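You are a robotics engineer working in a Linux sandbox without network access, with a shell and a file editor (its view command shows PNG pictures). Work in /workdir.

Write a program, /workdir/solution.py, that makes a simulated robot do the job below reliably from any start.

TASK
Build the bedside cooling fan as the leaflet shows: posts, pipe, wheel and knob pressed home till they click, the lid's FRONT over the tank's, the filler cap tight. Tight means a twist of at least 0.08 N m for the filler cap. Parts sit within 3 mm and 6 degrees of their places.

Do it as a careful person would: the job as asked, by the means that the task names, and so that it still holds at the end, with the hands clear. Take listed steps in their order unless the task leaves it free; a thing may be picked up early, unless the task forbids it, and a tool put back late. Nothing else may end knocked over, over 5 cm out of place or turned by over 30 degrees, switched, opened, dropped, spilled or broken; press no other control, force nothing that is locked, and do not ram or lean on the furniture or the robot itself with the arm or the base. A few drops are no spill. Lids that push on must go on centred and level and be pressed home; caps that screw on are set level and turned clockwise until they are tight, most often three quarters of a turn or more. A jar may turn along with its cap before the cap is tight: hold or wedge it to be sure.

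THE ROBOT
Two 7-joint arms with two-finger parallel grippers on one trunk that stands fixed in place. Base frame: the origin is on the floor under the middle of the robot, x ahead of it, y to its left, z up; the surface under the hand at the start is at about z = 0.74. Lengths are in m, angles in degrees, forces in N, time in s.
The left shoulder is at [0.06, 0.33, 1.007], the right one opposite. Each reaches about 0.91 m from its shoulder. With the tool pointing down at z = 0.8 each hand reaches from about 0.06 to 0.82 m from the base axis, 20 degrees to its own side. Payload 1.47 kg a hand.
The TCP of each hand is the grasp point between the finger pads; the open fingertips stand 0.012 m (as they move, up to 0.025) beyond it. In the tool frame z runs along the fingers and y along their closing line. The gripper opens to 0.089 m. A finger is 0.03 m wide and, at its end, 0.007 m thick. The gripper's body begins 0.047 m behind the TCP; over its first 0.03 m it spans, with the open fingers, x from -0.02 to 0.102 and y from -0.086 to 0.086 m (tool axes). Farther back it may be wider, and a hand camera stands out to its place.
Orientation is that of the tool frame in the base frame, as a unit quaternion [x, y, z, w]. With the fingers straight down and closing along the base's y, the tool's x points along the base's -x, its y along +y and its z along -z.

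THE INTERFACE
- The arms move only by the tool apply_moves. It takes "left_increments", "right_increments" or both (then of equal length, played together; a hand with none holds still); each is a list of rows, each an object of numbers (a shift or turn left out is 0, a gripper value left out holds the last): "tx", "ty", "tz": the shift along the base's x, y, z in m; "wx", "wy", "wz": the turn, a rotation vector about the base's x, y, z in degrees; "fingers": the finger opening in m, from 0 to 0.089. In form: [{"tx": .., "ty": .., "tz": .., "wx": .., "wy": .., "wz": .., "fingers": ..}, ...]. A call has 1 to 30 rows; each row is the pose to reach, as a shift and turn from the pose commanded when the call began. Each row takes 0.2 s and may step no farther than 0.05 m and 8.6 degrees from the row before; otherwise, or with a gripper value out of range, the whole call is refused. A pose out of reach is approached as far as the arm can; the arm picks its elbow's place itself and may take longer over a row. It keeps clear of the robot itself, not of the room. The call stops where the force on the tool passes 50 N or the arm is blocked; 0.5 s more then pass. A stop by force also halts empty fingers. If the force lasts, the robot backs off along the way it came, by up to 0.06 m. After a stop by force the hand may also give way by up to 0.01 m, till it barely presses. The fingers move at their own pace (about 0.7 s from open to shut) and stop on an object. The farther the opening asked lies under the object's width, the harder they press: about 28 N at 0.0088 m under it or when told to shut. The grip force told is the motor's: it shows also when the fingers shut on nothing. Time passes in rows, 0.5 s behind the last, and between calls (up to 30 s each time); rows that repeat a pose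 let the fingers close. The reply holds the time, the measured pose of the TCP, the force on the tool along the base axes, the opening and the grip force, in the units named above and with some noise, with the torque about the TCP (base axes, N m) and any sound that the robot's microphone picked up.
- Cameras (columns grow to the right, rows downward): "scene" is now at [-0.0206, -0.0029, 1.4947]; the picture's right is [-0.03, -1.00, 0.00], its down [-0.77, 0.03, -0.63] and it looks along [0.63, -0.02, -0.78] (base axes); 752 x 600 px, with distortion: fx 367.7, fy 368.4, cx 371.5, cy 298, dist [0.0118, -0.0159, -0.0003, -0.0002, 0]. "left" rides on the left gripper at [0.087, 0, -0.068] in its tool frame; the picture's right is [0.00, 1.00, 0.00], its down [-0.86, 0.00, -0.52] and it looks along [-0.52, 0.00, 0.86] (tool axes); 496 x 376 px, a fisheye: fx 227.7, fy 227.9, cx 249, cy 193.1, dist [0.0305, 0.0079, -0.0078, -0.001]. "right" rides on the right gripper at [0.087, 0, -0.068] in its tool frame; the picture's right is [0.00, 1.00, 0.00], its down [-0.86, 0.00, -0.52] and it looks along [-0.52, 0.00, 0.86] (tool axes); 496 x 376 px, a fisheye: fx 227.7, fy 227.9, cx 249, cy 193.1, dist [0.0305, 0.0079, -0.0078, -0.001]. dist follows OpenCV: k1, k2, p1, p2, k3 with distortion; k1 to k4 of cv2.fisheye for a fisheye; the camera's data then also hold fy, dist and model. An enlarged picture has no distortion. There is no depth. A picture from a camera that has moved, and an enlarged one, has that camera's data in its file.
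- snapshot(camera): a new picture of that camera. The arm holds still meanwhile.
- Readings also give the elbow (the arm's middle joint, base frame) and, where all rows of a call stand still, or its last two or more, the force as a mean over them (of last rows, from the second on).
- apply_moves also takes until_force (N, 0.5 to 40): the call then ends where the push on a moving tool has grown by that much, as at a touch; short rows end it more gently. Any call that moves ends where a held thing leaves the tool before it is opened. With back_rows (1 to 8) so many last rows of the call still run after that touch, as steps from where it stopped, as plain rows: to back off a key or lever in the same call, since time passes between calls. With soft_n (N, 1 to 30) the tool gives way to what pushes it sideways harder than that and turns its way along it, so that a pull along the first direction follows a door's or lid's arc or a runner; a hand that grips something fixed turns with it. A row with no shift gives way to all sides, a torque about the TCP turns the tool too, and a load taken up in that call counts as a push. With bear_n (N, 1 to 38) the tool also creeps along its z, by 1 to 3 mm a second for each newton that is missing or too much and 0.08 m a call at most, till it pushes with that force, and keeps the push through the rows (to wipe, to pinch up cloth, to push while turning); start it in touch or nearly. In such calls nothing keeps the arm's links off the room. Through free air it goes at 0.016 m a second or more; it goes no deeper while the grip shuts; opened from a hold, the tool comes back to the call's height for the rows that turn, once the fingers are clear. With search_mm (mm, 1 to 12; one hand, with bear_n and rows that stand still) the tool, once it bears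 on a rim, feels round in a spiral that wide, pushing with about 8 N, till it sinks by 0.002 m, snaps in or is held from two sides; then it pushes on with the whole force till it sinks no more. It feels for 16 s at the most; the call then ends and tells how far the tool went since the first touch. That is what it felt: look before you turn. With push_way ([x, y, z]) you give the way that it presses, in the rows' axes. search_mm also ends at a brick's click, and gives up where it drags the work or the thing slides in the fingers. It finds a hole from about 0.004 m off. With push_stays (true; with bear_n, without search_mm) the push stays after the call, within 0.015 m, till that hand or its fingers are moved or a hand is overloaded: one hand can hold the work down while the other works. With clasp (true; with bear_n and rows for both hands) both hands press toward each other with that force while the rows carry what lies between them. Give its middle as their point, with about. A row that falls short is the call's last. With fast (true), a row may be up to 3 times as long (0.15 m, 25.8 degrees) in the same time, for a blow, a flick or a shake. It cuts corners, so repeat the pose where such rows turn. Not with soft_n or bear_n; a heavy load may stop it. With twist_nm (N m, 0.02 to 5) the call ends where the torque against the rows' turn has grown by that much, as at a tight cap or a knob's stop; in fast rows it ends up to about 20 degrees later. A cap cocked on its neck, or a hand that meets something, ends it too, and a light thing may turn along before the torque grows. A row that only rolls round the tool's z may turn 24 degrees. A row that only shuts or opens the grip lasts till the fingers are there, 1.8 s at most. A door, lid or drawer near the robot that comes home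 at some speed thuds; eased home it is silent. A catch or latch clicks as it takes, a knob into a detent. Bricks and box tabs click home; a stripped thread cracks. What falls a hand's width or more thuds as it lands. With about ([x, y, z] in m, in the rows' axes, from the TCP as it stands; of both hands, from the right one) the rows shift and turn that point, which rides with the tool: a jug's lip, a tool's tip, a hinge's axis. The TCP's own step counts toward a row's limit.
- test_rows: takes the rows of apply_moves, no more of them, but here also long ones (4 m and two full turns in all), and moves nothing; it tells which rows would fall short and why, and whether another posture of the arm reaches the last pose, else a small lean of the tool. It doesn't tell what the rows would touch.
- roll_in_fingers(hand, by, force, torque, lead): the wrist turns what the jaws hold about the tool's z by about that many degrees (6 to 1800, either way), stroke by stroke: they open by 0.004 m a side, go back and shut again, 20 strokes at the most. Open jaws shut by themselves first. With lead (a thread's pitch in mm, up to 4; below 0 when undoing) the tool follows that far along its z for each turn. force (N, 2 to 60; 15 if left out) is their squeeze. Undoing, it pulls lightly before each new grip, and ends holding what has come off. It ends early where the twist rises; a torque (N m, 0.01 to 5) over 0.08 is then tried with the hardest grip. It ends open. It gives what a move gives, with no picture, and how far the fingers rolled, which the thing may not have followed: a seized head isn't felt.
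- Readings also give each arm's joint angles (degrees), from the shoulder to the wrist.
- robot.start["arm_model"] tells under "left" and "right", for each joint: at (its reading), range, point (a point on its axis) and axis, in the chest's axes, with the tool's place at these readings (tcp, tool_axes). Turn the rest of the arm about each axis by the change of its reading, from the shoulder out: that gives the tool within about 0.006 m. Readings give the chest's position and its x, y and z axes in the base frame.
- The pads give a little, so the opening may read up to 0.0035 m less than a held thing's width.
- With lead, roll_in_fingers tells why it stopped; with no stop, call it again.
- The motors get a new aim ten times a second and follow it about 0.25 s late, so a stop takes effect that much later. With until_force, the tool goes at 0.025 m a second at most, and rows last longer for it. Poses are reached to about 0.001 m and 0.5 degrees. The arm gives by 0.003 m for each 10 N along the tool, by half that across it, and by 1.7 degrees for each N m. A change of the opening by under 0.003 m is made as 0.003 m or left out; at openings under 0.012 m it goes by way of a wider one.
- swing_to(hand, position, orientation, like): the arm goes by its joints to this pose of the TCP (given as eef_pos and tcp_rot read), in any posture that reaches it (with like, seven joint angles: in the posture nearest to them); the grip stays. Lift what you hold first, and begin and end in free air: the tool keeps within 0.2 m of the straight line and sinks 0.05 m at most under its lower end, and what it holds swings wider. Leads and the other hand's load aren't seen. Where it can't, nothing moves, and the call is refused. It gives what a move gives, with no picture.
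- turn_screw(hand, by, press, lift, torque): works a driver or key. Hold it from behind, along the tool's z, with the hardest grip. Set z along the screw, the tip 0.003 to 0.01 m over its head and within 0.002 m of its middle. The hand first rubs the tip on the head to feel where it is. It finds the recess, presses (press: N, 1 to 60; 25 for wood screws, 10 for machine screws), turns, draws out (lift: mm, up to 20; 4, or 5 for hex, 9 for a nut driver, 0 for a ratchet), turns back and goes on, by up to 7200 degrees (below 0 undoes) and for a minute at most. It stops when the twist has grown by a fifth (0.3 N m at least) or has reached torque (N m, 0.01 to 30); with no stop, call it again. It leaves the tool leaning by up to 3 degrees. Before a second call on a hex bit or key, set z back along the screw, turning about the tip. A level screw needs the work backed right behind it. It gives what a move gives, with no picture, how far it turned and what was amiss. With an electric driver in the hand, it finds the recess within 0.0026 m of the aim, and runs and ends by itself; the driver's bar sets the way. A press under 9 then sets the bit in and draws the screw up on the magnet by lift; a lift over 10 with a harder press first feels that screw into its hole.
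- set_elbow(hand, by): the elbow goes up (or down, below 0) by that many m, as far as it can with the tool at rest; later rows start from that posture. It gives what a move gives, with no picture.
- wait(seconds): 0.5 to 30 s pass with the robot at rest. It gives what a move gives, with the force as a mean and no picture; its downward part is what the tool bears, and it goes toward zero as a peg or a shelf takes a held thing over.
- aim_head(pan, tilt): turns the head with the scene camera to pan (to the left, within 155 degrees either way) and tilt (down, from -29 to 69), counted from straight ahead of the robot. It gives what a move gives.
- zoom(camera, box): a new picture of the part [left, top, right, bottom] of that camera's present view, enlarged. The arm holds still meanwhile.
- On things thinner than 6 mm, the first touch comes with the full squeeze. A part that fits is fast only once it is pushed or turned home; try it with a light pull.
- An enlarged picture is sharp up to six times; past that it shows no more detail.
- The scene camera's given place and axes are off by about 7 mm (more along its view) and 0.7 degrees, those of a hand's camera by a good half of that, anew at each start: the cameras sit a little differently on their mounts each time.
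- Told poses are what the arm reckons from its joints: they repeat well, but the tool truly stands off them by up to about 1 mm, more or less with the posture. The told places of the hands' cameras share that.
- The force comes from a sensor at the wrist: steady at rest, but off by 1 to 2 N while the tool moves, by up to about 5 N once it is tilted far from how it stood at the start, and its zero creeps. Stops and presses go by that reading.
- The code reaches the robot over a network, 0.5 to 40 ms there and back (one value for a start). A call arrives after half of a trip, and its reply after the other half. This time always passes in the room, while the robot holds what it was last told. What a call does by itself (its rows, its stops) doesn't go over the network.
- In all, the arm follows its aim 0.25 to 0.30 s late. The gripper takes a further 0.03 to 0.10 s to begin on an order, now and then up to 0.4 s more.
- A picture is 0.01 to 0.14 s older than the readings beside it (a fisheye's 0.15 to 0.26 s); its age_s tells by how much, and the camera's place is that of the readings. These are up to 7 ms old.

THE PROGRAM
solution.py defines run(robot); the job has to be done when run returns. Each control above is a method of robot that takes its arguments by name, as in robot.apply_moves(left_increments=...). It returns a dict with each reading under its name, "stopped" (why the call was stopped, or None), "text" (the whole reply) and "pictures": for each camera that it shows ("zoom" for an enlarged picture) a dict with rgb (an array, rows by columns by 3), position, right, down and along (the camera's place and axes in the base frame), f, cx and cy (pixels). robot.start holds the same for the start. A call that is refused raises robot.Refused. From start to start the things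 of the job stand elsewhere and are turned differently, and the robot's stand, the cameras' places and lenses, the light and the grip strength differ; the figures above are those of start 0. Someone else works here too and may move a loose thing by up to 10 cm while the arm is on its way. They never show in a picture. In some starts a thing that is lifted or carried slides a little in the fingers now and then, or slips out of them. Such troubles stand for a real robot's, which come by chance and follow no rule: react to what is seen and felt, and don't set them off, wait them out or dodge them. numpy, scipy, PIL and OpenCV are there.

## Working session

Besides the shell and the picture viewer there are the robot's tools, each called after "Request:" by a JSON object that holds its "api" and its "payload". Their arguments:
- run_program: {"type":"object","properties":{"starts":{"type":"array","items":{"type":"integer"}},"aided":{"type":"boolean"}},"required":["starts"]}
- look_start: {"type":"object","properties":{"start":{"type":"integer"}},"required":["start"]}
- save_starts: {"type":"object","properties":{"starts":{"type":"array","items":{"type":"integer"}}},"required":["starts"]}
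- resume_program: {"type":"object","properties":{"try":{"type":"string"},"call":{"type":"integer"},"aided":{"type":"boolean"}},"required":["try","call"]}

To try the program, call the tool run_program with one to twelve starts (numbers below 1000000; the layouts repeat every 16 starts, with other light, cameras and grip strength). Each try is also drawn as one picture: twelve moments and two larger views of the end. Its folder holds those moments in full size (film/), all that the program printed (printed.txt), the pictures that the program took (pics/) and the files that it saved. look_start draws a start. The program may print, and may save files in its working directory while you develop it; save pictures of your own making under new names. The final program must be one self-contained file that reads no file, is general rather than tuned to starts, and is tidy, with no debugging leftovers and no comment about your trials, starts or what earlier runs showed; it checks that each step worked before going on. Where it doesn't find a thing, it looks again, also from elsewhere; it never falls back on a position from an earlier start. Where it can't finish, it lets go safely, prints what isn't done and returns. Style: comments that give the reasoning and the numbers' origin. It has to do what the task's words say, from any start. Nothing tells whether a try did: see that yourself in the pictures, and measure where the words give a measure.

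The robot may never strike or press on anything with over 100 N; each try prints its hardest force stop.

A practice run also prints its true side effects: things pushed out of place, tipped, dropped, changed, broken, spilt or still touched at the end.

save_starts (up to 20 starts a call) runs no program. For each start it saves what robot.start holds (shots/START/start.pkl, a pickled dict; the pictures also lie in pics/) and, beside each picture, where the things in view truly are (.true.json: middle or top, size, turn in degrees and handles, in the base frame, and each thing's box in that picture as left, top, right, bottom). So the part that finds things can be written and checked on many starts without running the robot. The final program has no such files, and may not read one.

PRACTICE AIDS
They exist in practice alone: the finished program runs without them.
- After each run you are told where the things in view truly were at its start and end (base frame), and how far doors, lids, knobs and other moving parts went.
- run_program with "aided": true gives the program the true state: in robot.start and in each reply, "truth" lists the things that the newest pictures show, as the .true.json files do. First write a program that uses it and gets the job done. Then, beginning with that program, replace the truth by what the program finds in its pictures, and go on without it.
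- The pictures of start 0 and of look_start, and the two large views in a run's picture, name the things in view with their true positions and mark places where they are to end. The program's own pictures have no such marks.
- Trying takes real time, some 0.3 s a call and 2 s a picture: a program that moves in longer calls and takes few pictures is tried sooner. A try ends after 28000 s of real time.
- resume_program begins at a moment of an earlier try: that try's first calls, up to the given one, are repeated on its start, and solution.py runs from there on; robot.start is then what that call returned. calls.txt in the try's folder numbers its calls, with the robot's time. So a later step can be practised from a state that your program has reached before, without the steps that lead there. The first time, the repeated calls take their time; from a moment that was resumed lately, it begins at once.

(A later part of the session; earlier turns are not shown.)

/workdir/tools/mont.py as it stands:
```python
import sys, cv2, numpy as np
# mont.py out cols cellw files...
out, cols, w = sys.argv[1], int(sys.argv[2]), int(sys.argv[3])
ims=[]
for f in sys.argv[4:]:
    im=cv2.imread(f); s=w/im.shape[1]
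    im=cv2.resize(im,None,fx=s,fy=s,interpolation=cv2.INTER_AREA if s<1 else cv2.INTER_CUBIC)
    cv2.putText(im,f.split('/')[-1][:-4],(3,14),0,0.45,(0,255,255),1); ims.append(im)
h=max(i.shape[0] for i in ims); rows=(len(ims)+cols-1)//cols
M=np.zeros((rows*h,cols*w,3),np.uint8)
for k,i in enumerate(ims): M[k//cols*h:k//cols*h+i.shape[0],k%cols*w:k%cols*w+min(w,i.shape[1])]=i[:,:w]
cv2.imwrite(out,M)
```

```bash
cd /workdir
cat > dev/base1.py <<'EOF'
import pickle, time
import numpy as np, cv2
from scipy.spatial.transform import Rotation as Rot
np.set_printoptions(precision=4, suppress=True, linewidth=200)
DOWN = np.diag([1.0, -1.0, -1.0])
def rz(d): return Rot.from_euler('z', d, degrees=True).as_matrix()
def ry(d): return Rot.from_euler('y', d, degrees=True).as_matrix()
def rx(d): return Rot.from_euler('x', d, degrees=True).as_matrix()
LOG=open('log.txt','w')
def P(*a): print(*a,file=LOG,flush=True)
class B:
    def __init__(s, robot):
        s.robot = robot; s.r = robot.start; s.log=[]
        s.truth=robot.start.get('truth')
    def T(s,name,k=0): return [t for t in s.truth if name in t['name']][k]
    def call(s, name, **k):
        r = getattr(s.robot, name)(**k)
        if 'left_eef_pos' in r: s.r = r
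        return r
    def pos(s, h): return np.array(s.r[h+'_eef_pos'])
    def rot(s, h): return Rot.from_quat(s.r[h+'_tcp_rot']).as_matrix()
    def rows(s, h, rows, **k):
        out=[]
        for t,w,f in rows:
            d=dict(tx=float(t[0]),ty=float(t[1]),tz=float(t[2]),wx=float(w[0]),wy=float(w[1]),wz=float(w[2]))
            if f is not None: d['fingers']=float(f)
            out.append(d)
        return s.call('apply_moves', **{h+'_increments':out}, **k)
    def go(s, h, p=None, R=None, f=None, step=0.04, **k):
        p0, R0 = s.pos(h), s.rot(h)
        d = np.zeros(3) if p is None else np.array(p)-p0
        w = np.zeros(3) if R is None else Rot.from_matrix(R@R0.T).as_rotvec(degrees=True)
        n = int(max(1, np.ceil(np.linalg.norm(d)/step), np.ceil(np.linalg.norm(w)/8)))
        n=min(n,30)
        r=s.rows(h, [(d*i/n, w*i/n, f) for i in range(1,n+1)], **k)
        P('go',h,p0+d,'err',s.pos(h)-p0-d,r['stopped'],r[h+'_joint angles'],'F',r[h+'_contact_force'],'w',r[h+'_width'],r[h+'_grasp_force'])
        return r
    def home(s,h):
        sg=1 if h=='left' else -1
        r=s.call('swing_to',hand=h,position=[0.45,0.38*sg,1.05],orientation=[1,0,0,0],like=[0,0,0,105,0,75,0])
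        P('home',h,r['clock'],r['stopped'],r[h+'_joint angles'])
    def zoom(s,h,box,tag=''):
        z=s.call('zoom',camera=h,box=box)
        e=dict(hand=h,tag=tag,pic=z['pictures']['zoom'],truth=z.get('truth'),r={k:v for k,v in s.r.items() if k not in('pictures','truth')})
        s.log.append(e); P('zoom',len(s.log)-1,tag,box,{k:(v if k!='rgb' else v.shape) for k,v in e['pic'].items()})
        return z
    def look(s, h, target, dist, yaw=0, pitch=0, half=0.1, tag='', up=0):
        R = rz(yaw)@DOWN@ry(pitch)
        a=np.radians(31.1-up)
        along = R@np.array([-np.sin(a),0,np.cos(a)])
        p = np.array(target)-along*dist-R@np.array([0.087,0,-0.068])
        r=s.go(h,p,R)
        s.call('wait',seconds=0.5)
        a = 228*np.arctan(half/dist); cy=193-228*np.radians(up)
        return s.zoom(h,[int(249-a),int(cy-a),int(249+a),int(cy+a)],tag)
    def save(s): pickle.dump(s.log,open('log.pkl','wb'))
EOF
cat > dev/e2.py <<'EOF'
def run(robot):
    b=B(robot)
    try:
        b.home('left'); b.home('right')
        T=np.array(b.T('tank')['centre'])+[0,0,0.01]
        for yaw,pitch,d in [(0,31,0.26),(0,10,0.24),(-60,10,0.24),(-120,5,0.24),(-165,0,0.24),(-90,25,0.24),(0,0,0.30),(60,10,0.24),(110,0,0.24),(20,25,0.2)]:
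            z=b.look('left',T,d,yaw,pitch,0.13,'tank',up=8)
            for t in z['truth']:
                if 'tank' in t['name']: T=np.array(t['centre'])+[0,0,0.01]; P(t)
        b.zoom('left',[0,0,496,376],'full')
        b.zoom('left',[300,200,400,300],'off')
        b.go('left',[0.5,0.1,1.05],DOWN); b.go('left',[0.45,0.38,1.05],DOWN)
        for yaw,pitch,d in [(0,31,0.26),(60,10,0.24),(130,5,0.24),(0,5,0.24),(-80,10,0.24)]:
            b.look('right',T,d,yaw,pitch,0.13,'tank',up=8)
        L=np.array(b.T('lid')['centre'])
        b.go('right',[0.5,-0.3,1.0],DOWN)
        for yaw,pitch,d in [(0,31,0.26),(70,10,0.24),(140,5,0.24),(0,-10,0.24),(-80,10,0.24),(-140,-10,0.24)]:
            b.look('right',L,d,yaw,pitch,0.13,'lid',up=8)
        b.go('right',[0.45,-0.2,1.1],DOWN)
        for f in (0.089,0.06,0.03,0.015,0.0):
            b.go('right',f=f)
            b.zoom('right',[120,150,380,376],'fingers')
    finally:
        b.save()
EOF
cat dev/base1.py dev/e2.py > solution.py
```

```text
(no output)
```

Request:
{"api": "run_program", "payload": {"starts": [10], "aided": true}}

```text
start 10: the program ran to its end; ended at 99 s after 81 calls; force stops 0; side effects: none; picture: runs/004_start10/film.png
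truly, at the start (base frame, m): fan tank middle [0.593, 0.023, 0.771], turned -87.0 degrees; pump basket middle [0.512, 0.154, 0.758], turned 43.0 degrees; water pump middle [0.406, 0.004, 0.771], turned -175.0 degrees; level float middle [0.423, -0.497, 0.751], turned -52.0 degrees; fan motor middle [0.427, -0.068, 0.767], turned 53.0 degrees; straw pad middle [0.683, 0.45, 0.815], turned -12.0 degrees; straw pad middle [0.673, 0.405, 0.815], turned -12.0 degrees; straw pad middle [0.664, 0.36, 0.815], turned -12.0 degrees; louvred side panel middle [0.713, 0.278, 0.805], turned -2.0 degrees; louvred side panel middle [0.711, 0.235, 0.805], turned -2.0 degrees; louvred side panel middle [0.71, 0.202, 0.805], turned -2.0 degrees; front grille middle [0.709, 0.164, 0.805], turned -2.0 degrees; fan lid middle [0.592, -0.34, 0.762], turned -86.0 degrees; sprinkler pipe middle [0.44, 0.075, 0.75], turned -118.0 degrees; blower wheel middle [0.752, -0.139, 0.771], turned 87.0 degrees; corner post middle [0.436, 0.423, 0.817], turned -78.0 degrees
truly, at the end (base frame, m): fan tank middle [0.593, 0.023, 0.771], turned -87.0 degrees; pump basket middle [0.512, 0.154, 0.758], turned 43.0 degrees; water pump middle [0.406, 0.004, 0.771], turned -175.0 degrees; level float middle [0.423, -0.497, 0.751], turned -52.0 degrees; fan motor middle [0.427, -0.068, 0.767], turned 53.0 degrees; straw pad middle [0.683, 0.45, 0.815], turned -12.0 degrees; straw pad middle [0.673, 0.405, 0.815], turned -12.0 degrees; straw pad middle [0.664, 0.36, 0.815], turned -12.0 degrees; louvred side panel middle [0.713, 0.278, 0.805], turned -2.0 degrees; louvred side panel middle [0.711, 0.235, 0.805], turned -2.0 degrees; louvred side panel middle [0.71, 0.202, 0.805], turned -2.0 degrees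; front grille middle [0.709, 0.164, 0.805], turned -2.0 degrees; fan lid middle [0.592, -0.34, 0.762], turned -86.0 degrees; sprinkler pipe middle [0.44, 0.075, 0.75], turned -118.0 degrees; blower wheel middle [0.752, -0.139, 0.771], turned 87.0 degrees; corner post middle [0.436, 0.423, 0.817], turned -78.0 degrees
```

```bash
cd /workdir; d=$(ls -d runs/* | tail -1); grep -v "^zoom\|^{" $d/log.txt | cut -c1-200; grep "^zoom \(0\|10\|11\|23\) " $d/log.txt; python3 tools/mont.py tmp/a.png 7 220 $d/pics/*zoom.png
```

```text
home left 3.5 None [-6.0, -16.8, -1.2, 120.6, -0.4, 76.1, -6.7]
home right 6.8 None [-6.4, -16.9, -0.7, 120.6, -0.3, 76.1, -7.0]
go left [0.5177 0.023  0.9354] err [0.0003 0.0003 0.0012] None [3.7, 5.5, 34.5, 125.1, -43.1, 32.0, 70.9] F [0.1, -0.8, -0.4] w 0.0888 0.1
go left [0.5735 0.023  0.9327] err [-0.0003  0.0004 -0.0002] None [2.1, 24.0, 35.9, 98.3, -23.8, 55.7, 46.9] F [0.3, -0.6, -0.1] w 0.0888 0.0
go left [0.5833 0.0399 0.9327] err [ 0.     -0.0011 -0.001 ] None [-14.4, 29.0, 50.3, 98.3, -21.1, 54.9, -18.6] F [0.3, -0.1, 0.0] w 0.0888 0.0
go left [0.5961 0.0284 0.9338] err [0.0001 0.     0.0009] None [-10.9, 43.6, 57.3, 79.8, -31.4, 74.6, -73.6] F [0.1, 0.1, 0.2] w 0.0888 0.1
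go left [0.5861 0.0211 0.9338] err [-0.0004 -0.0003  0.    ] None [-11.3, 45.9, 63.5, 80.9, -41.3, 78.3, -111.8] F [0.6, -0.2, 0.4] w 0.0888 0.1
go left [0.593  0.0811 0.9225] err [ 0.0003  0.0003 -0.0008] None [-36.7, 38.0, 65.6, 103.9, -14.5, 49.1, -60.9] F [0.0, 0.3, 0.5] w 0.0888 0.0
go left [0.6237 0.023  0.9889] err [0.0005 0.0001 0.0003] None [9.9, 39.9, 32.3, 61.7, -20.2, 83.5, 38.2] F [0.6, 0.0, 0.5] w 0.0888 0.0
go left [0.5833 0.0061 0.9327] err [-0.0002  0.0005  0.0006] None [19.5, 32.2, 21.5, 80.6, -22.4, 71.6, 106.0] F [0.5, -0.1, -0.1] w 0.0888 0.0
go left [0.5906 0.0297 0.9338] err [ 0.0001 -0.0002  0.0002] None [18.2, 29.7, 15.0, 83.0, -7.8, 68.4, 144.0] F [-0.1, -0.4, 0.4] w 0.0888 0.0
go left [0.5397 0.0036 0.8825] err [ 0.0004 -0.0001  0.0003] None [20.1, 20.6, 22.1, 110.7, -43.3, 45.3, 90.0] F [0.6, -0.5, -0.1] w 0.0888 0.1
go left [0.5  0.1  1.05] err [-0.0003  0.0001 -0.0003] None [2.3, 3.5, 26.2, 99.6, -1.5, 77.2, 28.8] F [0.3, -0.3, -0.1] w 0.0888 0.1
go left [0.45 0.38 1.05] err [ 0.0002 -0.0003  0.0008] None [-14.6, -16.7, 6.4, 120.1, 1.8, 76.6, -8.8] F [0.6, -0.2, -0.1] w 0.0888 0.0
go right [0.5177 0.023  0.9354] err [ 0.0002  0.     -0.    ] None [10.6, 12.0, 33.4, 117.5, -47.0, 37.7, 76.7] F [0.7, 0.2, 0.2] w 0.0888 0.0
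go right [0.5833 0.0061 0.9327] err [ 0.0002 -0.0005  0.0001] None [-7.1, 33.2, 48.6, 92.0, -23.8, 57.2, -14.2] F [0.3, 0.0, 0.2] w 0.0888 0.1
go right [0.597  0.0183 0.9338] err [-0.0005  0.0007  0.0002] None [-1.4, 49.2, 56.1, 69.3, -34.6, 79.7, -80.5] F [-0.4, 0.5, -0.3] w 0.0888 0.0
go right [0.5868 0.023  0.9338] err [ 0.0004 -0.0002  0.0002] None [11.8, 34.4, 31.7, 80.7, -22.1, 66.7, 46.8] F [0.5, 0.3, -0.5] w 0.0888 0.1
go right [0.5896 0.0422 0.9327] err [-0.     -0.0001 -0.0005] None [29.8, 44.3, 15.2, 59.2, -19.1, 83.3, 124.7] F [0.4, 0.4, -0.3] w 0.0888 0.0
go right [ 0.5 -0.3  1. ] err [-0.0004 -0.0001  0.0003] None [-6.5, -7.0, 10.0, 119.1, 1.1, 67.5, 2.7] F [-0.1, 0.1, 0.0] w 0.0888 0.0
go right [ 0.5167 -0.34    0.9164] err [0.0011 0.0003 0.0002] None [-5.8, -12.3, 5.5, 152.6, 6.7, 9.1, -6.0] F [0.4, 0.2, 0.4] w 0.0888 0.2
go right [ 0.5853 -0.3583  0.9137] err [ 0.0001 -0.0007 -0.0001] None [2.9, 12.5, -10.2, 111.3, 14.4, 55.3, -85.4] F [0.3, 0.3, 0.0] w 0.0888 0.1
go right [ 0.5967 -0.344   0.9148] err [ 0.0008 -0.      0.0001] None [-1.3, 18.7, -1.8, 100.9, 4.3, 64.7, -145.1] F [0.4, 0.2, 0.7] w 0.0888 0.1
go right [ 0.6256 -0.34    0.9112] err [ 0.0002  0.     -0.0006] None [13.8, 30.9, -19.5, 84.4, 9.5, 76.7, -6.9] F [0.2, 0.4, 0.0] w 0.0888 0.1
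go right [ 0.5886 -0.3208  0.9137] err [-0.0002 -0.0009  0.0004] None [35.8, 15.6, -33.8, 110.3, -1.6, 55.2, 83.9] F [0.0, 0.2, -0.4] w 0.0888 0.0
go right [ 0.5663 -0.3616  0.9112] err [-0.0001 -0.0002  0.0004] None [32.1, 7.9, -39.3, 120.9, 17.2, 47.5, 122.6] F [0.9, 0.2, 0.3] w 0.0888 0.1
go right [ 0.45 -0.2   1.1 ] err [ 0.0001 -0.0001  0.    ] None [50.8, -14.7, -27.7, 108.5, -6.7, 84.6, 24.2] F [-0.2, 0.1, -0.2] w 0.0888 0.1
go right [ 0.4501 -0.2001  1.1   ] err [0.0002 0.0001 0.0003] None [50.8, -14.6, -27.7, 108.4, -6.7, 84.6, 24.2] F [-0.2, 0.4, 0.2] w 0.0888 0.1
go right [ 0.4503 -0.2     1.1003] err [ 0.      0.     -0.0001] None [50.8, -14.6, -27.7, 108.4, -6.7, 84.6, 24.2] F [-0.1, 0.3, 0.1] w 0.0601 0.0
go right [ 0.4503 -0.2     1.1002] err [0.     0.     0.0001] None [50.8, -14.6, -27.7, 108.4, -6.7, 84.6, 24.2] F [-0.2, 0.4, 0.1] w 0.03 0.0
go right [ 0.4503 -0.2     1.1003] err [0. 0. 0.] None [50.8, -14.6, -27.7, 108.4, -6.7, 84.6, 24.2] F [-0.1, 0.5, 0.1] w 0.0148 0.1
go right [ 0.4503 -0.2     1.1003] err [0. 0. 0.] None [50.8, -14.6, -27.7, 108.4, -6.7, 84.6, 24.2] F [-0.1, 0.3, 0.1] w 0.0 22.4
zoom 0 tank [143, 55, 354, 266] {'position': array([0.5579, 0.024 , 1.038 ]), 'right': array([-0.0027, -1.    ,  0.0006]), 'down': array([-1.    ,  0.0027,  0.0039]), 'along': array([-0.0039, -0.0006, -1.    ]), 'f': 439.0, 'cx': 249.3, 'cy': 332.4, 'age_s': 0.205, 'rgb': (496, 496, 3)}
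zoom 10 full [0, 0, 496, 376] {'position': array([0.5865, 0.0213, 0.9795]), 'right': array([ 0.3394, -0.9406,  0.0006]), 'down': array([-0.9356, -0.3375,  0.1034]), 'along': array([-0.0971, -0.0357, -0.9947]), 'f': 115.6, 'cx': 247.8, 'cy': 247.8, 'age_s': 0.215, 'rgb': (496, 496, 3)}
zoom 11 off [300, 200, 400, 300] {'position': array([0.5865, 0.0213, 0.9795]), 'right': array([ 0.3394, -0.9406,  0.0006]), 'down': array([-0.9356, -0.3375,  0.1034]), 'along': array([-0.0971, -0.0357, -0.9947]), 'f': 818.1, 'cx': -186.4, 'cy': -6.1, 'age_s': 0.221, 'rgb': (496, 496, 3)}
zoom 23 fingers [120, 150, 380, 376] {'position': array([ 0.537 , -0.2001,  1.1682]), 'right': array([ 0.0038, -1.    , -0.002 ]), 'down': array([-0.8559, -0.0043,  0.5171]), 'along': array([-0.5171, -0.0003, -0.8559]), 'f': 300.7, 'cx': 245.3, 'cy': 105.1, 'age_s': 0.213, 'rgb': (496, 496, 3)}
```

View /workdir/tmp/a.png

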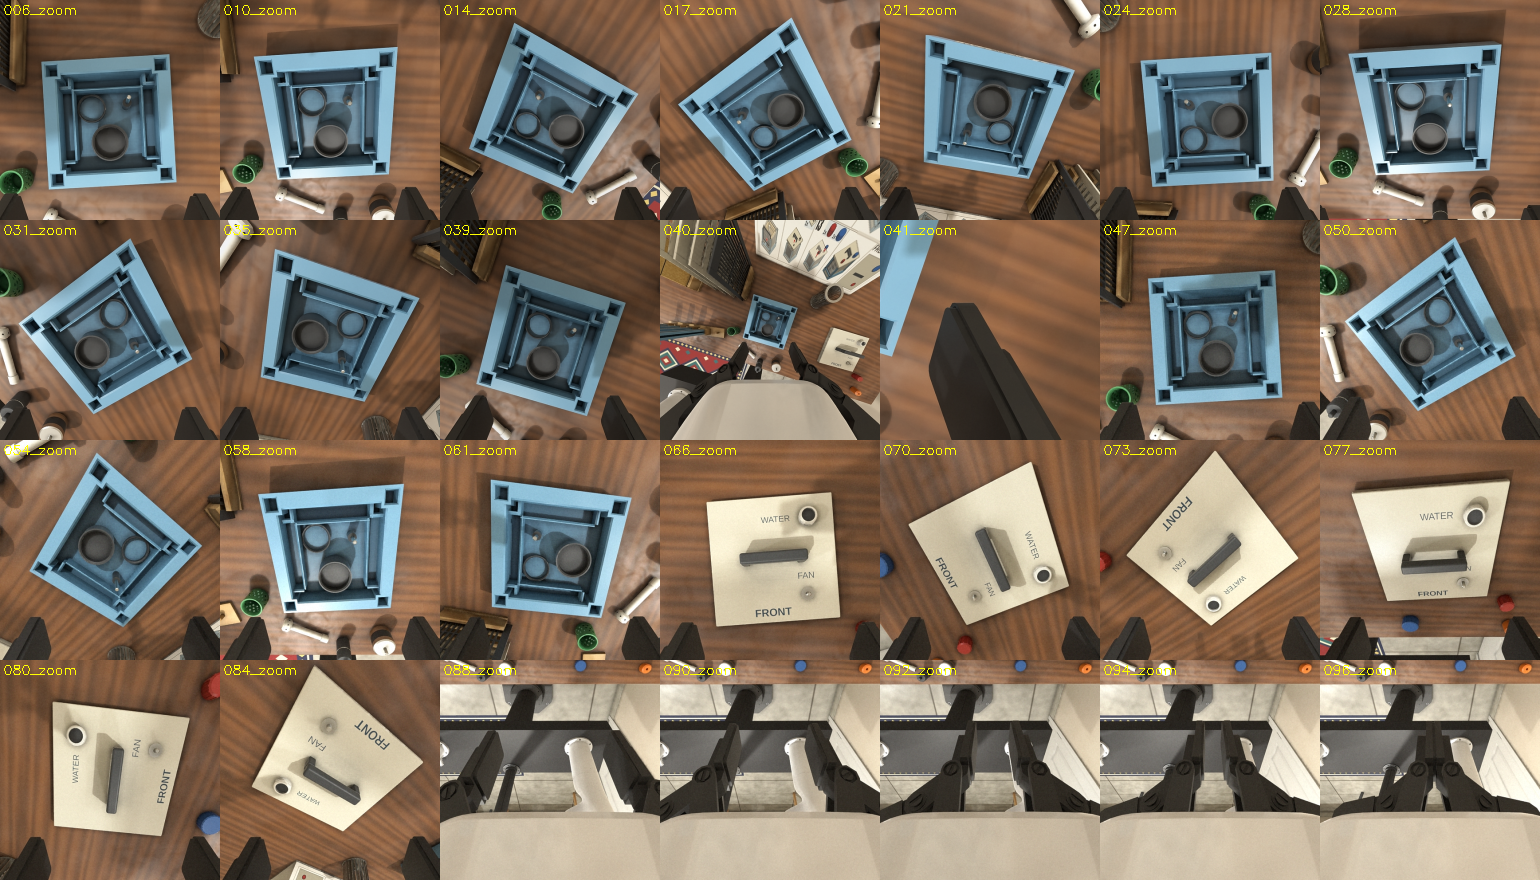

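```bash
cd /workdir; cat > tools/mv.py <<'EOF'
"""offline multi-view helpers"""
import pickle, numpy as np, cv2
from scipy.spatial.transform import Rotation as Rot
from scipy.optimize import least_squares
np.set_printoptions(precision=4, suppress=True, linewidth=200)
def rz(d): return Rot.from_euler('z', d, degrees=True).as_matrix()
class Cam:
    def __init__(s,pic,cal=np.zeros(6)):
        s.pic=pic; s.rgb=pic['rgb']; s.f=pic['f']; s.c=np.array([pic['cx'],pic['cy']])
        R=np.array([pic['right'],pic['down'],pic['along']]).T
        u,_,v=np.linalg.svd(R); s.R0=u@v; s.p0=np.array(pic['position']); s.set(cal)
        s.img=cv2.GaussianBlur(s.rgb.astype(np.float32),(0,0),0.7)
    def set(s,cal):
        s.p=s.p0+s.R0@cal[:3]; s.R=s.R0@Rot.from_rotvec(cal[3:6]).as_matrix(); s.k=1+(cal[6] if len(cal)>6 else 0); return s
    def proj(s,X):
        Y=(np.asarray(X)-s.p)@s.R; return s.f*s.k*Y[...,:2]/Y[...,2:]+s.c
    def ray(s,uv):
        uv=(np.asarray(uv,float)-s.c)/s.f/s.k; d=np.concatenate([uv,np.ones(uv.shape[:-1]+(1,))],-1)@s.R.T; return d/np.linalg.norm(d,axis=-1,keepdims=True)
    def at(s,uv,z):
        d=s.ray(uv); return s.p+d*((z-s.p[2])/d[...,2:])
    def plane(s,o,ex,ey,half,n):
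        g=(np.arange(n)-(n-1)/2)*2*half/n
        X=np.array(o)+g[None,:,None]*np.array(ex)+g[:,None,None]*np.array(ey)
        uv=s.proj(X).astype(np.float32); return cv2.remap(s.rgb,uv[...,0],uv[...,1],cv2.INTER_CUBIC)
    def edges(s,X,T,L,sig=None):
        uv=s.proj(X); t=s.proj(X+T*1e-4)-uv; t/=np.linalg.norm(t,axis=1,keepdims=True)+1e-12; n=t[:,::-1]*[1,-1]
        o=np.arange(-L-1,L+1.01,0.5); pr=0
        for k in(-1.5,0,1.5):
            q=(uv[:,None]+n[:,None]*o[None,:,None]+k*t[:,None]).astype(np.float32)
            pr=pr+cv2.remap(s.img,q[...,0],q[...,1],cv2.INTER_CUBIC,borderMode=cv2.BORDER_REPLICATE)/3
        g=np.linalg.norm(pr[:,2:]-pr[:,:-2],axis=2); o=o[1:-1]
        pk=(g[:,1:-1]>=g[:,2:])&(g[:,1:-1]>g[:,:-2])
        sc=np.where(pk,np.sqrt(g[:,1:-1])*np.exp(-0.5*(o[1:-1]/(sig or L*0.7))**2),0); i=sc.argmax(1)+1; a=np.arange(len(X))
        d=o[i]+0.25*(g[a,i-1]-g[a,i+1])/(g[a,i-1]-2*g[a,i]+g[a,i+1]-1e-9)
        ok=(sc.max(1)>0)&(g[a,i]>4)&(uv>3).all(1)&(uv<np.array(s.rgb.shape[1::-1])-4).all(1)
        return uv+n*np.where(ok,d,0)[:,None],n,ok
def seg(a,b,n):
    a,b=np.array(a,float),np.array(b,float); u=(np.arange(n)+1)/(n+1); return a+u[:,None]*(b-a),np.tile((b-a)/np.linalg.norm(b-a),(n,1))
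def square(c,h,n):
    hx,hy=(h,h) if np.isscalar(h) else h
    k=np.array(c)+np.array([[hx,hy,0],[-hx,hy,0],[-hx,-hy,0],[hx,-hy,0]]); return cat([seg(k[i],k[(i+1)%4],n) for i in range(4)])
def ring(c,r,n):
    a=np.arange(n)*2*np.pi/n; return np.array(c)+r*np.c_[np.cos(a),np.sin(a),0*a],np.c_[-np.sin(a),np.cos(a),0*a]
def cat(l): return np.vstack([a for a,b in l]),np.vstack([b for a,b in l])
def fit(x,pred,Ls,prior=None):
    for L in Ls:
        M=[c.edges(X,T,L) for c,X,T in pred(x)]
        def res(x):
            r=[((c.proj(X)-m)*n).sum(1)[ok] for (c,X,T),(m,n,ok) in zip(pred(x),M)]
            return np.concatenate(r+([prior(x)] if prior else []))
        o=least_squares(res,x,loss='cauchy',f_scale=max(0.4,L/6),x_scale=1e-3,max_nfev=15); x=o.x
    print('mad px',np.median(abs(o.fun)),len(o.fun))
    return x
def grid(im,half,step=0.01,y0=0):
    im=np.ascontiguousarray(im[...,::-1]); n=im.shape[0]; ov=im.copy()
    for k in np.arange(-int(half/step),int(half/step)+1):
        p=int(round((n-1)/2+k*step*n/2/half))
        cv2.line(ov,(p,0),(p,n),(0,255,255),1); cv2.line(ov,(0,p),(n,p),(0,255,255),1)
    im=cv2.addWeighted(im,0.78,ov,0.22,0)
    for k in np.arange(-int(half/step),int(half/step)+1):
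        p=int(round((n-1)/2+k*step*n/2/half))
        cv2.putText(im,f'{k*step*1000:.0f}',(p-8,10),0,0.33,(0,255,255),1); cv2.putText(im,f'{(y0-k*step)*1000:.0f}',(0,p+3),0,0.33,(0,255,255),1)
    return im
EOF
cat > tools/t1.py <<'EOF'
from mv import *
L=pickle.load(open('runs/004_start10/log.pkl','rb'))
cams=[Cam(l['pic']) for l in L]
R=rz(-87); o=np.array([0.593,0.023,0.782])
ims=[grid(cams[i].plane(o,R[:,0],-R[:,1],0.1,700),0.1) for i in (0,4)]
cv2.imwrite('tmp/a.png',np.hstack(ims))
for l in L:
    h=l['hand'];Rt=Rot.from_quat(l['r'][h+'_tcp_rot']).as_matrix();c=Cam(l['pic'])
    print(h,c.R.T@(np.array(l['r'][h+'_eef_pos'])-c.p)*1000, Rot.from_matrix(Rt.T@c.R).as_euler('YXZ',degrees=True))
EOF
PYTHONPATH=tools python3 tools/t1.py
```

```text
Traceback (most recent call last):
  File "/workdir/tools/t1.py", line 1, in <module>
    from mv import *
  File "/workdir/tools/mv.py", line 2, in <module>
    import pickle, numpy as np, cv2
ModuleNotFoundError: No module named 'cv2'
```

View /workdir/tmp/a.png

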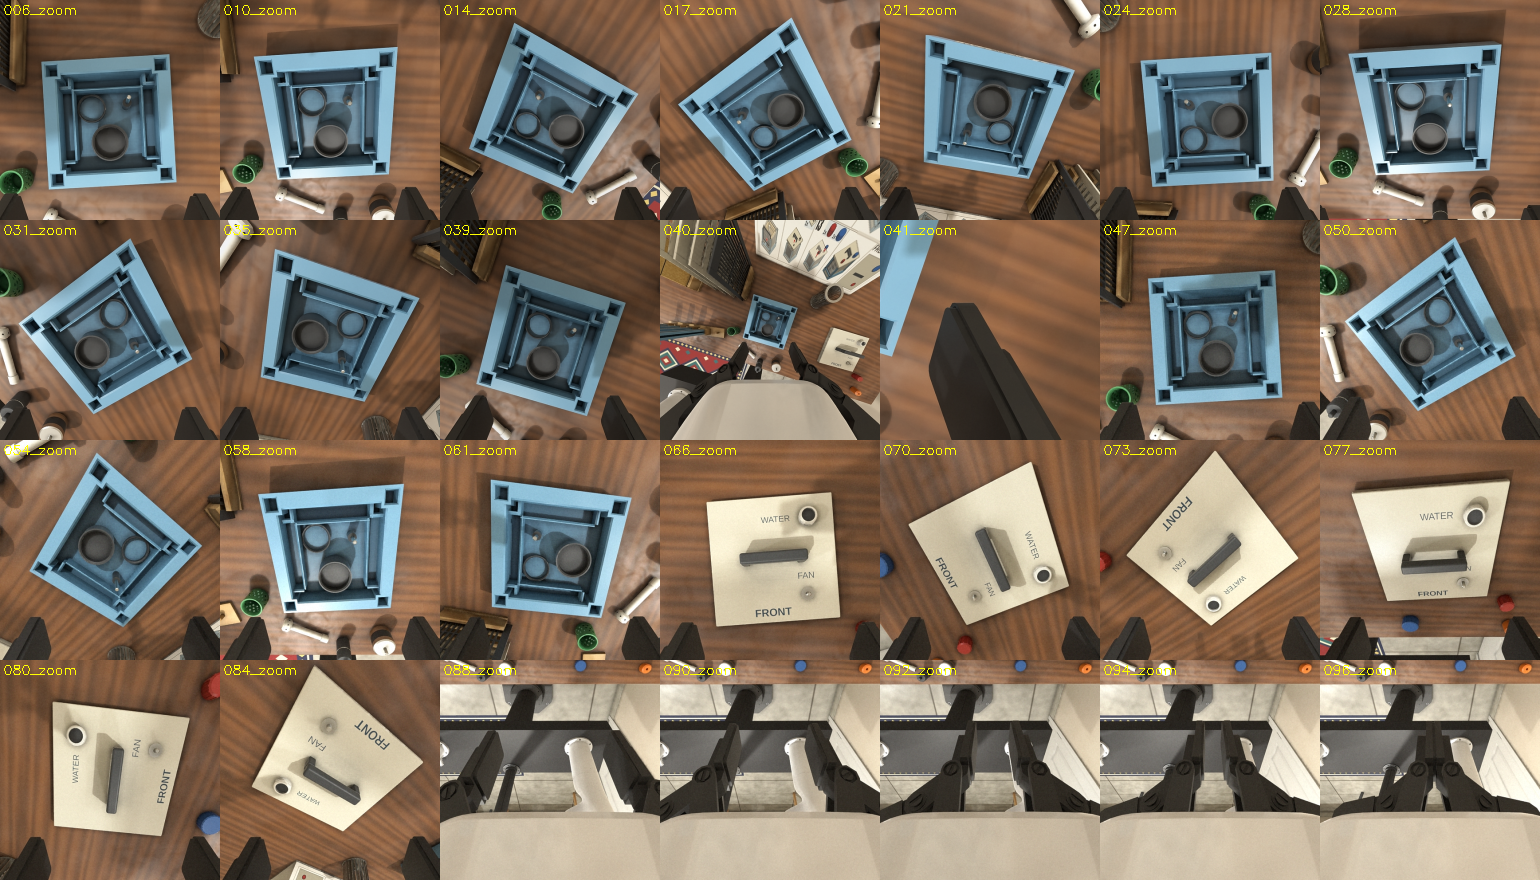

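```bash
cd /workdir; python3 tools/t1.py | awk 'NR<=6 || (NR>=13 && NR<=17)'
```

```text
left [  0.8468  39.7016 101.6561] [-31.0755   0.0454  90.0135]
left [  0.5904  39.9547 102.0261] [-31.123    0.018   90.0699]
left [  0.7878  39.175  101.6539] [-31.1499   0.05    90.0087]
left [  0.0018  38.8752 101.6054] [-31.204   -0.0102  90.0202]
left [ -0.5882  39.2288 101.4088] [-31.1226   0.0498  90.0074]
left [  0.1926  38.5975 101.6383] [-31.1586   0.0443  89.9688]
right [ -0.1779  39.0106 102.8285] [-31.1812   0.0409  90.0943]
right [ -0.0269  38.7538 103.1046] [-31.1308   0.0617  90.0393]
right [  0.1538  38.9286 102.8207] [-31.0793   0.0269  90.0011]
right [ -0.2122  38.9016 103.0639] [-31.0851   0.0536  90.0704]
right [  0.2615  39.276  103.4202] [-31.24    -0.0155  90.0747]
```

View /workdir/tmp/a.png

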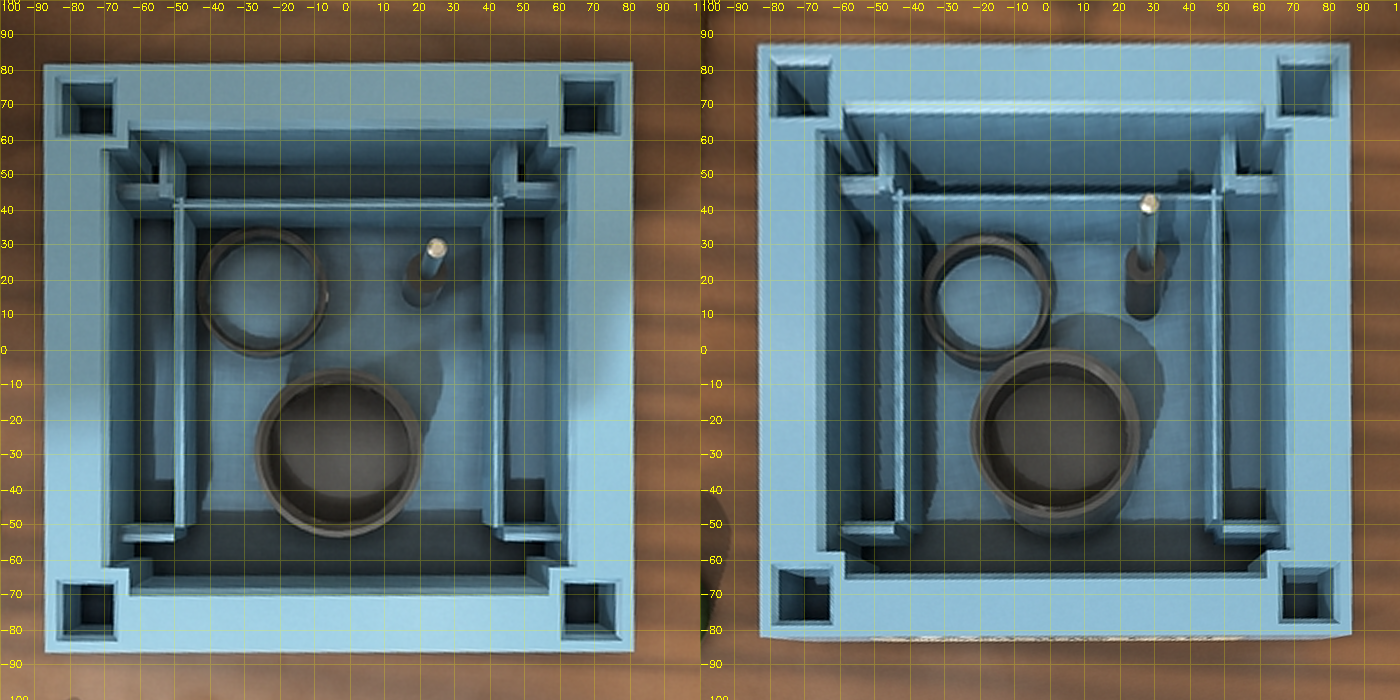

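```bash
cd /workdir; cat > tools/t2.py <<'EOF'
from mv import *
L=pickle.load(open('runs/004_start10/log.pkl','rb'))
V=[(l,Cam(l['pic'])) for l in L if l['tag']=='tank']
def model(d,full):
    a,h,c,s=d
    l=[square([0,0,h],a,25)]
    if full: l+=[square([i*c,j*c,h],s,3) for i in(-1,1) for j in(-1,1)]
    return cat(l)
def mk(full):
  def pred(x):
    X,T=model(x[3:7],full); R=rz(np.degrees(x[2])); X=X@R.T+[x[0],x[1],0.74]; T=T@R.T
    return [(c.set(np.r_[x[7:13],x[19]] if l['hand']=='left' else np.r_[x[13:19],x[20]]),X,T) for l,c in V]
  return pred
x=np.r_[0.593,0.023,np.radians(-87),0.084,0.042,0.072,0.008,np.zeros(14)]
x=fit(x,mk(0),[14,8,4],lambda x:np.r_[(x[3]-0.084)*1e5,x[19:]*1e5])
x=fit(x,mk(1),[3,2,2],lambda x:x[19:]*1e5)
print(x[:2],np.degrees(x[2]),x[3:7]*1e3,'\n',x[7:19].reshape(2,6)*1e3,x[19:])
x2=fit(x,mk(1),[2,2]);print(x2[3:7]*1e3,'\n',x2[7:19].reshape(2,6)*1e3,x2[19:])
cals=[]
for k,(l,c) in enumerate(V):
    cal=x[7:13] if l['hand']=='left' else x[13:19]
    _,X,T=mk(1)(x)[k]
    y=fit(np.zeros(3),lambda y:[(c.set(cal+np.r_[y,0,0,0]),X,T)],[3,2]); h=l['hand']
    cals.append(cal+np.r_[y,0,0,0])
    e=np.array(l['r'][h+'_eef_pos'])-c.p0-c.R0@[0,0.039,0.103]
    print(k,h,'cam shift',c.R0@y*1e3,' tcp-cam',e*1e3)
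pickle.dump((x,cals),open('tmp/cal10.pkl','wb'))
EOF
python3 tools/t2.py | paste -sd' ' | sed 's/mad px/\nmad/g' | cut -c1-420
```

```text
mad 0.1613768270937865 1472 
mad 0.13279018674048995 1412 [0.5937 0.0238] -87.51190560755025 [ 8.3762e+01  3.9054e+01  2.9300e+12 -1.8936e+12]   [[  3.8488  -3.2123   4.0074  -0.2482  -6.9893  10.4351]  [ -2.9223  -2.9685   0.3751 -14.0285 -11.2759  15.1003]] [-0.  0.] 
mad 0.1304581394729536 1426 [ 8.3704e+01  3.8926e+01 -1.2875e+13  2.1916e+13]   [[  3.7941  -3.2396   4.1814  -0.0923  -6.5917   9.2114]  [ -0.0667  -0.8658  -6.4456  -6.4363 -20.0425   8.8728]] [0.0005 0.0316] 
mad 0.05058391756359573 100 0 left cam shift [ 0.1298 -0.0082 -0.1629]  tcp-cam [-0.6987 -0.8441  1.3471] 
mad 0.03530181208377325 100 1 left cam shift [0.0077 0.0953 0.0227]  tcp-cam [-0.5436 -0.5913  1.2503] 
mad 0.02751739527681616 100 2 left cam shift [-0.0769 -0.0154  0.0921]  tcp-cam [-0.5248 -0.6767  1.3153] 
mad 0.025221925264772706 100 3 left cam shift [ 0.0571  0.0628 -0.1391]  tcp-cam [-0.3596 -0.6258  1.1999] 
mad 0.05861944470321048 99 4 left cam shift [-0.0825 -0.01    0.0088]  tcp-cam [-0.4547 -0.7388  1.4757] 
mad 0.044352359887581225 100 5 left cam shift [ 0.0949 -0.028   0.0749]  tcp-cam [-0.1979 -0.5465  1.3098] 
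mad 0.032106503394391486 100 6 left cam shift [-0.0171 -0.0228  0.0662]  tcp-cam [-0.1042 -0.537   1.3974] 
mad 0.03172978183526727 100 7 left cam shift [0.1964 0.0071 0.1199]  tcp-cam [-0.1574 -0.6168  1.4809] 
mad 0.06290922853295161 100 8 left cam shift [-0.072  -0.082   0.0076]  tcp-cam [-0.3251 -0.5794  1.4743] 
mad 0.027893437499290047 100 9 left cam shift [-0.0198 -0.086   0.0088]  tcp-cam [-0.1118 -0.867   1.4149] 
mad 0.17220330914559134 100 10 right cam shift [-0.1534  0.5714 -0.3092]  tcp-cam [-0.0092  0.177   0.1725] 
mad 0.19096323727563333 68 11 right cam shift [-0.6109 -0.1204 -0.1136]  tcp-cam [ 0.0724  0.1801 -0.186 ] 
mad 0.165881518780835 71 12 right cam shift [-0.2243  1.0311 -0.3606]  tcp-cam [0.0263 0.2083 0.1298] 
mad 0.17451895138877155 100 13 right cam shift [ 0.2138 -0.0882 -0.5732]  tcp-cam [ 0.0603  0.2123 -0.1003] 
mad 0.14844679221864213 100 14 right cam shift [-0.5773  2.0878 -1.0134]  tcp-cam [-0.3281  0.3583 -0.2916]
```

```bash
cd /workdir
python3 - <<'EOF'
import re
s=open('/workdir/tools/mv.py').read()
s=s.replace("return np.concatenate(r+([prior(x)] if prior else []))","return np.concatenate(r+[(x-x0)*10]+([prior(x)] if prior else []))").replace("    for L in Ls:\n","    x0=x.copy()\n    for L in Ls:\n")
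open('/workdir/tools/mv.py','w').write(s)
s=open('/workdir/tools/t2.py').read()
s=s.replace("[14,8,4]","[20,14,14,10,8,4]")
open('/workdir/tools/t2.py','w').write(s)
EOF
python3 tools/t2.py | paste -sd' ' | sed 's/mad px/\nmad/g' | cut -c1-420 | sed -n '2,5p;15,20p'
```

```text
mad 0.15847450480837372 1493 
mad 0.18082869360548814 2127 [0.5937 0.0238] -87.50861536941223 [83.8204 38.8409 71.3524  7.2525]   [[  3.8298  -3.106    4.0284   0.1613  -6.892   10.5103]  [ -2.3083  -2.79     0.4657 -13.2499 -13.2555  14.7332]] [0. 0.] 
mad 0.18186572978608218 2130 [83.7329 38.7225 71.2763  7.2437]   [[  3.7737  -3.131    4.142    0.3156  -6.4502   8.972 ]  [ -1.6803  -1.3569  -5.1723  -8.1212 -14.4681  11.0763]] [0.0011 0.0264] 
mad 0.0766325017099773 151 0 left cam shift [ 0.1402 -0.008  -0.2102]  tcp-cam [-0.6987 -0.8441  1.3471] 
mad 0.2508878736817123 151 10 right cam shift [-0.1813  0.5953 -0.2949]  tcp-cam [-0.0092  0.177   0.1725] 
mad 0.3310408136452775 105 11 right cam shift [-0.6083 -0.133   0.0516]  tcp-cam [ 0.0724  0.1801 -0.186 ] 
mad 0.304085222291679 112 12 right cam shift [-0.5276  0.9404 -0.322 ]  tcp-cam [0.0263 0.2083 0.1298] 
mad 0.289084119597358 151 13 right cam shift [ 0.2173 -0.0008 -0.2827]  tcp-cam [ 0.0603  0.2123 -0.1003] 
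mad 0.27736788388994055 139 14 right cam shift [-0.4931  1.9591 -0.71  ]  tcp-cam [-0.3281  0.3583 -0.2916]
```

```bash
cd /workdir; cat > tools/t3.py <<'EOF'
from mv import *
L=pickle.load(open('runs/004_start10/log.pkl','rb'))
x,cals=pickle.load(open('tmp/cal10.pkl','rb'))
V=[(l,Cam(l['pic'])) for l in L if l['tag']=='tank']
X,T=square([0,0,x[4]],x[3],25); R=rz(np.degrees(x[2])); X=X@R.T+[x[0],x[1],0.74]; T=T@R.T
ims=[]
for l,c in V[10:]:
    c.set(x[13:19]); im=np.ascontiguousarray(c.rgb[...,::-1])
    for u in c.proj(X): cv2.circle(im,tuple(np.round(u).astype(int)),1,(0,0,255),-1)
    ims.append(im)
cv2.imwrite('tmp/a.png',np.hstack(ims[:3]))
EOF
python3 tools/t3.py
```

```text
(no output)
```

View /workdir/tmp/a.png

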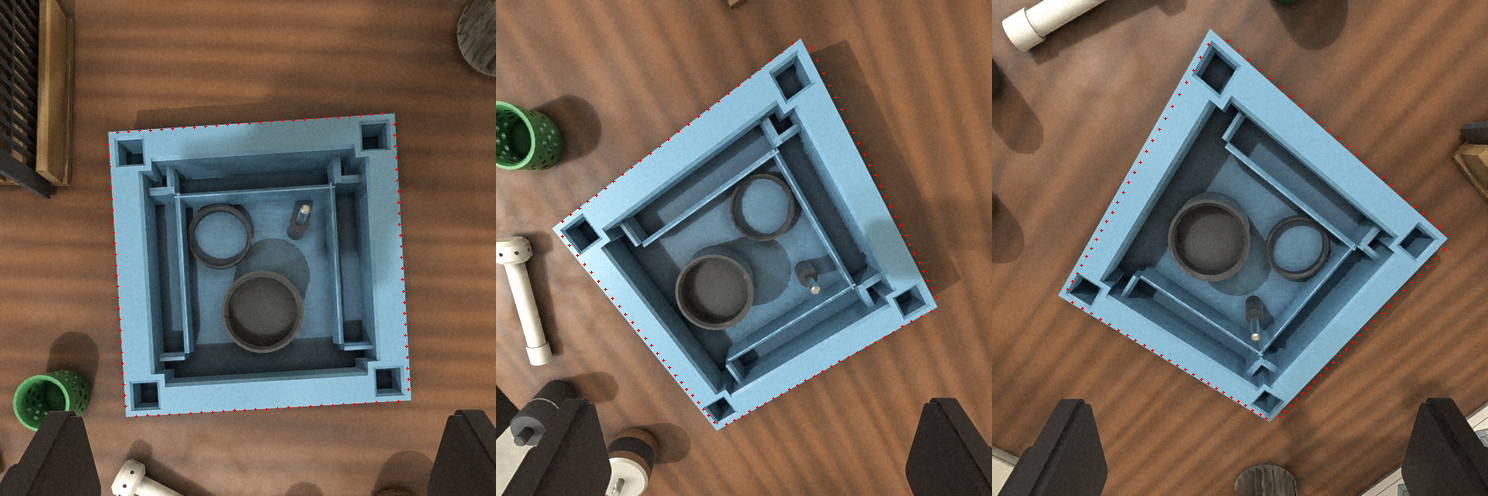

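```bash
cd /workdir; cat > tools/t2.py <<'EOF'
from mv import *
L=pickle.load(open('runs/004_start10/log.pkl','rb'))
out={}
for h in('left','right'):
  V=[(l,Cam(l['pic'])) for l in L if l['tag']=='tank' and l['hand']==h]
  def pred(x):
    X,T=square([0,0,x[4]],x[3],25); R=rz(np.degrees(x[2])); X=X@R.T+[x[0],x[1],0.74]; T=T@R.T
    return [(c.set(x[5:12]),X,T) for l,c in V]
  x=np.r_[0.593,0.023,np.radians(-87),0.084,0.040,np.zeros(7)]
  x=fit(x,pred,[14,8,4],lambda x:np.r_[(x[3]-0.084)*1e5,x[11:]*1e5])
  x=fit(x,pred,[3,2,2],lambda x:x[11:]*1e5)
  print(x[:2],np.degrees(x[2]),x[3:]*1e3); out[h]=x
  x=fit(x,pred,[2,2]);print(x[:2],np.degrees(x[2]),x[3:]*1e3)
pickle.dump(out,open('tmp/cal10.pkl','wb'))
x=out['left']; V=[Cam(l['pic'],x[5:11]) for l in L if l['tag']=='tank' and l['hand']=='left']
R=rz(np.degrees(x[2])); o=np.array([x[0],x[1],0.74+x[4]-0.040])
def meas(name,f,p,Ls=(3,2,2)):
    def pred(p):
        X,T=f(p); return [(c,X@R.T+o,T@R.T) for c in V]
    print(name,fit(np.array(p)/1e3,pred,Ls)*1e3)
meas('cup outer',lambda p:ring(p[:3],p[3],40),[0,-27,40,24])
meas('ring outer',lambda p:ring(p[:3],p[3],40),[-22,20,20,20],(5,3,2,2))
meas('rod top',lambda p:ring(p[:3],p[3],12),[26,24,62,2.5],(5,3,2,2))
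def stack(z,half=0.09,n=720):
    return grid(np.median([c.plane(o+[0,0,z],R[:,0],-R[:,1],half,n) for c in V],axis=0).astype(np.uint8),half)
cv2.imwrite('tmp/a.png',np.hstack([stack(0.040),stack(0.030)]))
EOF
python3 tools/t2.py
```

```text
mad px 0.09550979280647064 1014
mad px 0.08913708285788687 1013
[0.5937 0.0238] -87.33893921989204 [83.7606 38.9274  3.7578 -3.2445  4.1286 -0.1915 -6.2093  7.5623  0.    ]
mad px 0.09061038613109443 1012
[0.5937 0.0238] -87.34197873307741 [83.6697 38.9068  3.7627 -3.2575  4.1416 -0.1249 -6.2444  7.6137  1.1704]
mad px 0.20238781918890245 514
mad px 0.16106067072527477 513
[0.5924 0.0224] -89.61515810747078 [ 83.3252  40.5328  -0.7177   1.0956   1.1189  -2.9717 -20.6289  49.7904  -0.    ]
mad px 0.16150530837958327 512
[0.5924 0.0224] -89.62235350288182 [ 83.3203  40.5377  -0.7258   1.0993   1.1723  -2.9468 -20.6271  49.9114  -0.1826]
mad px 0.11287370725234808 402
cup outer [  0.0252 -26.9422  41.9218  23.9069]
mad px 0.7194827042588082 341
ring outer [-23.0487  20.6684  15.6343  20.045 ]
mad px 0.33954982065443495 123
rod top [26.0205 25.918  60.196   2.2692]
```

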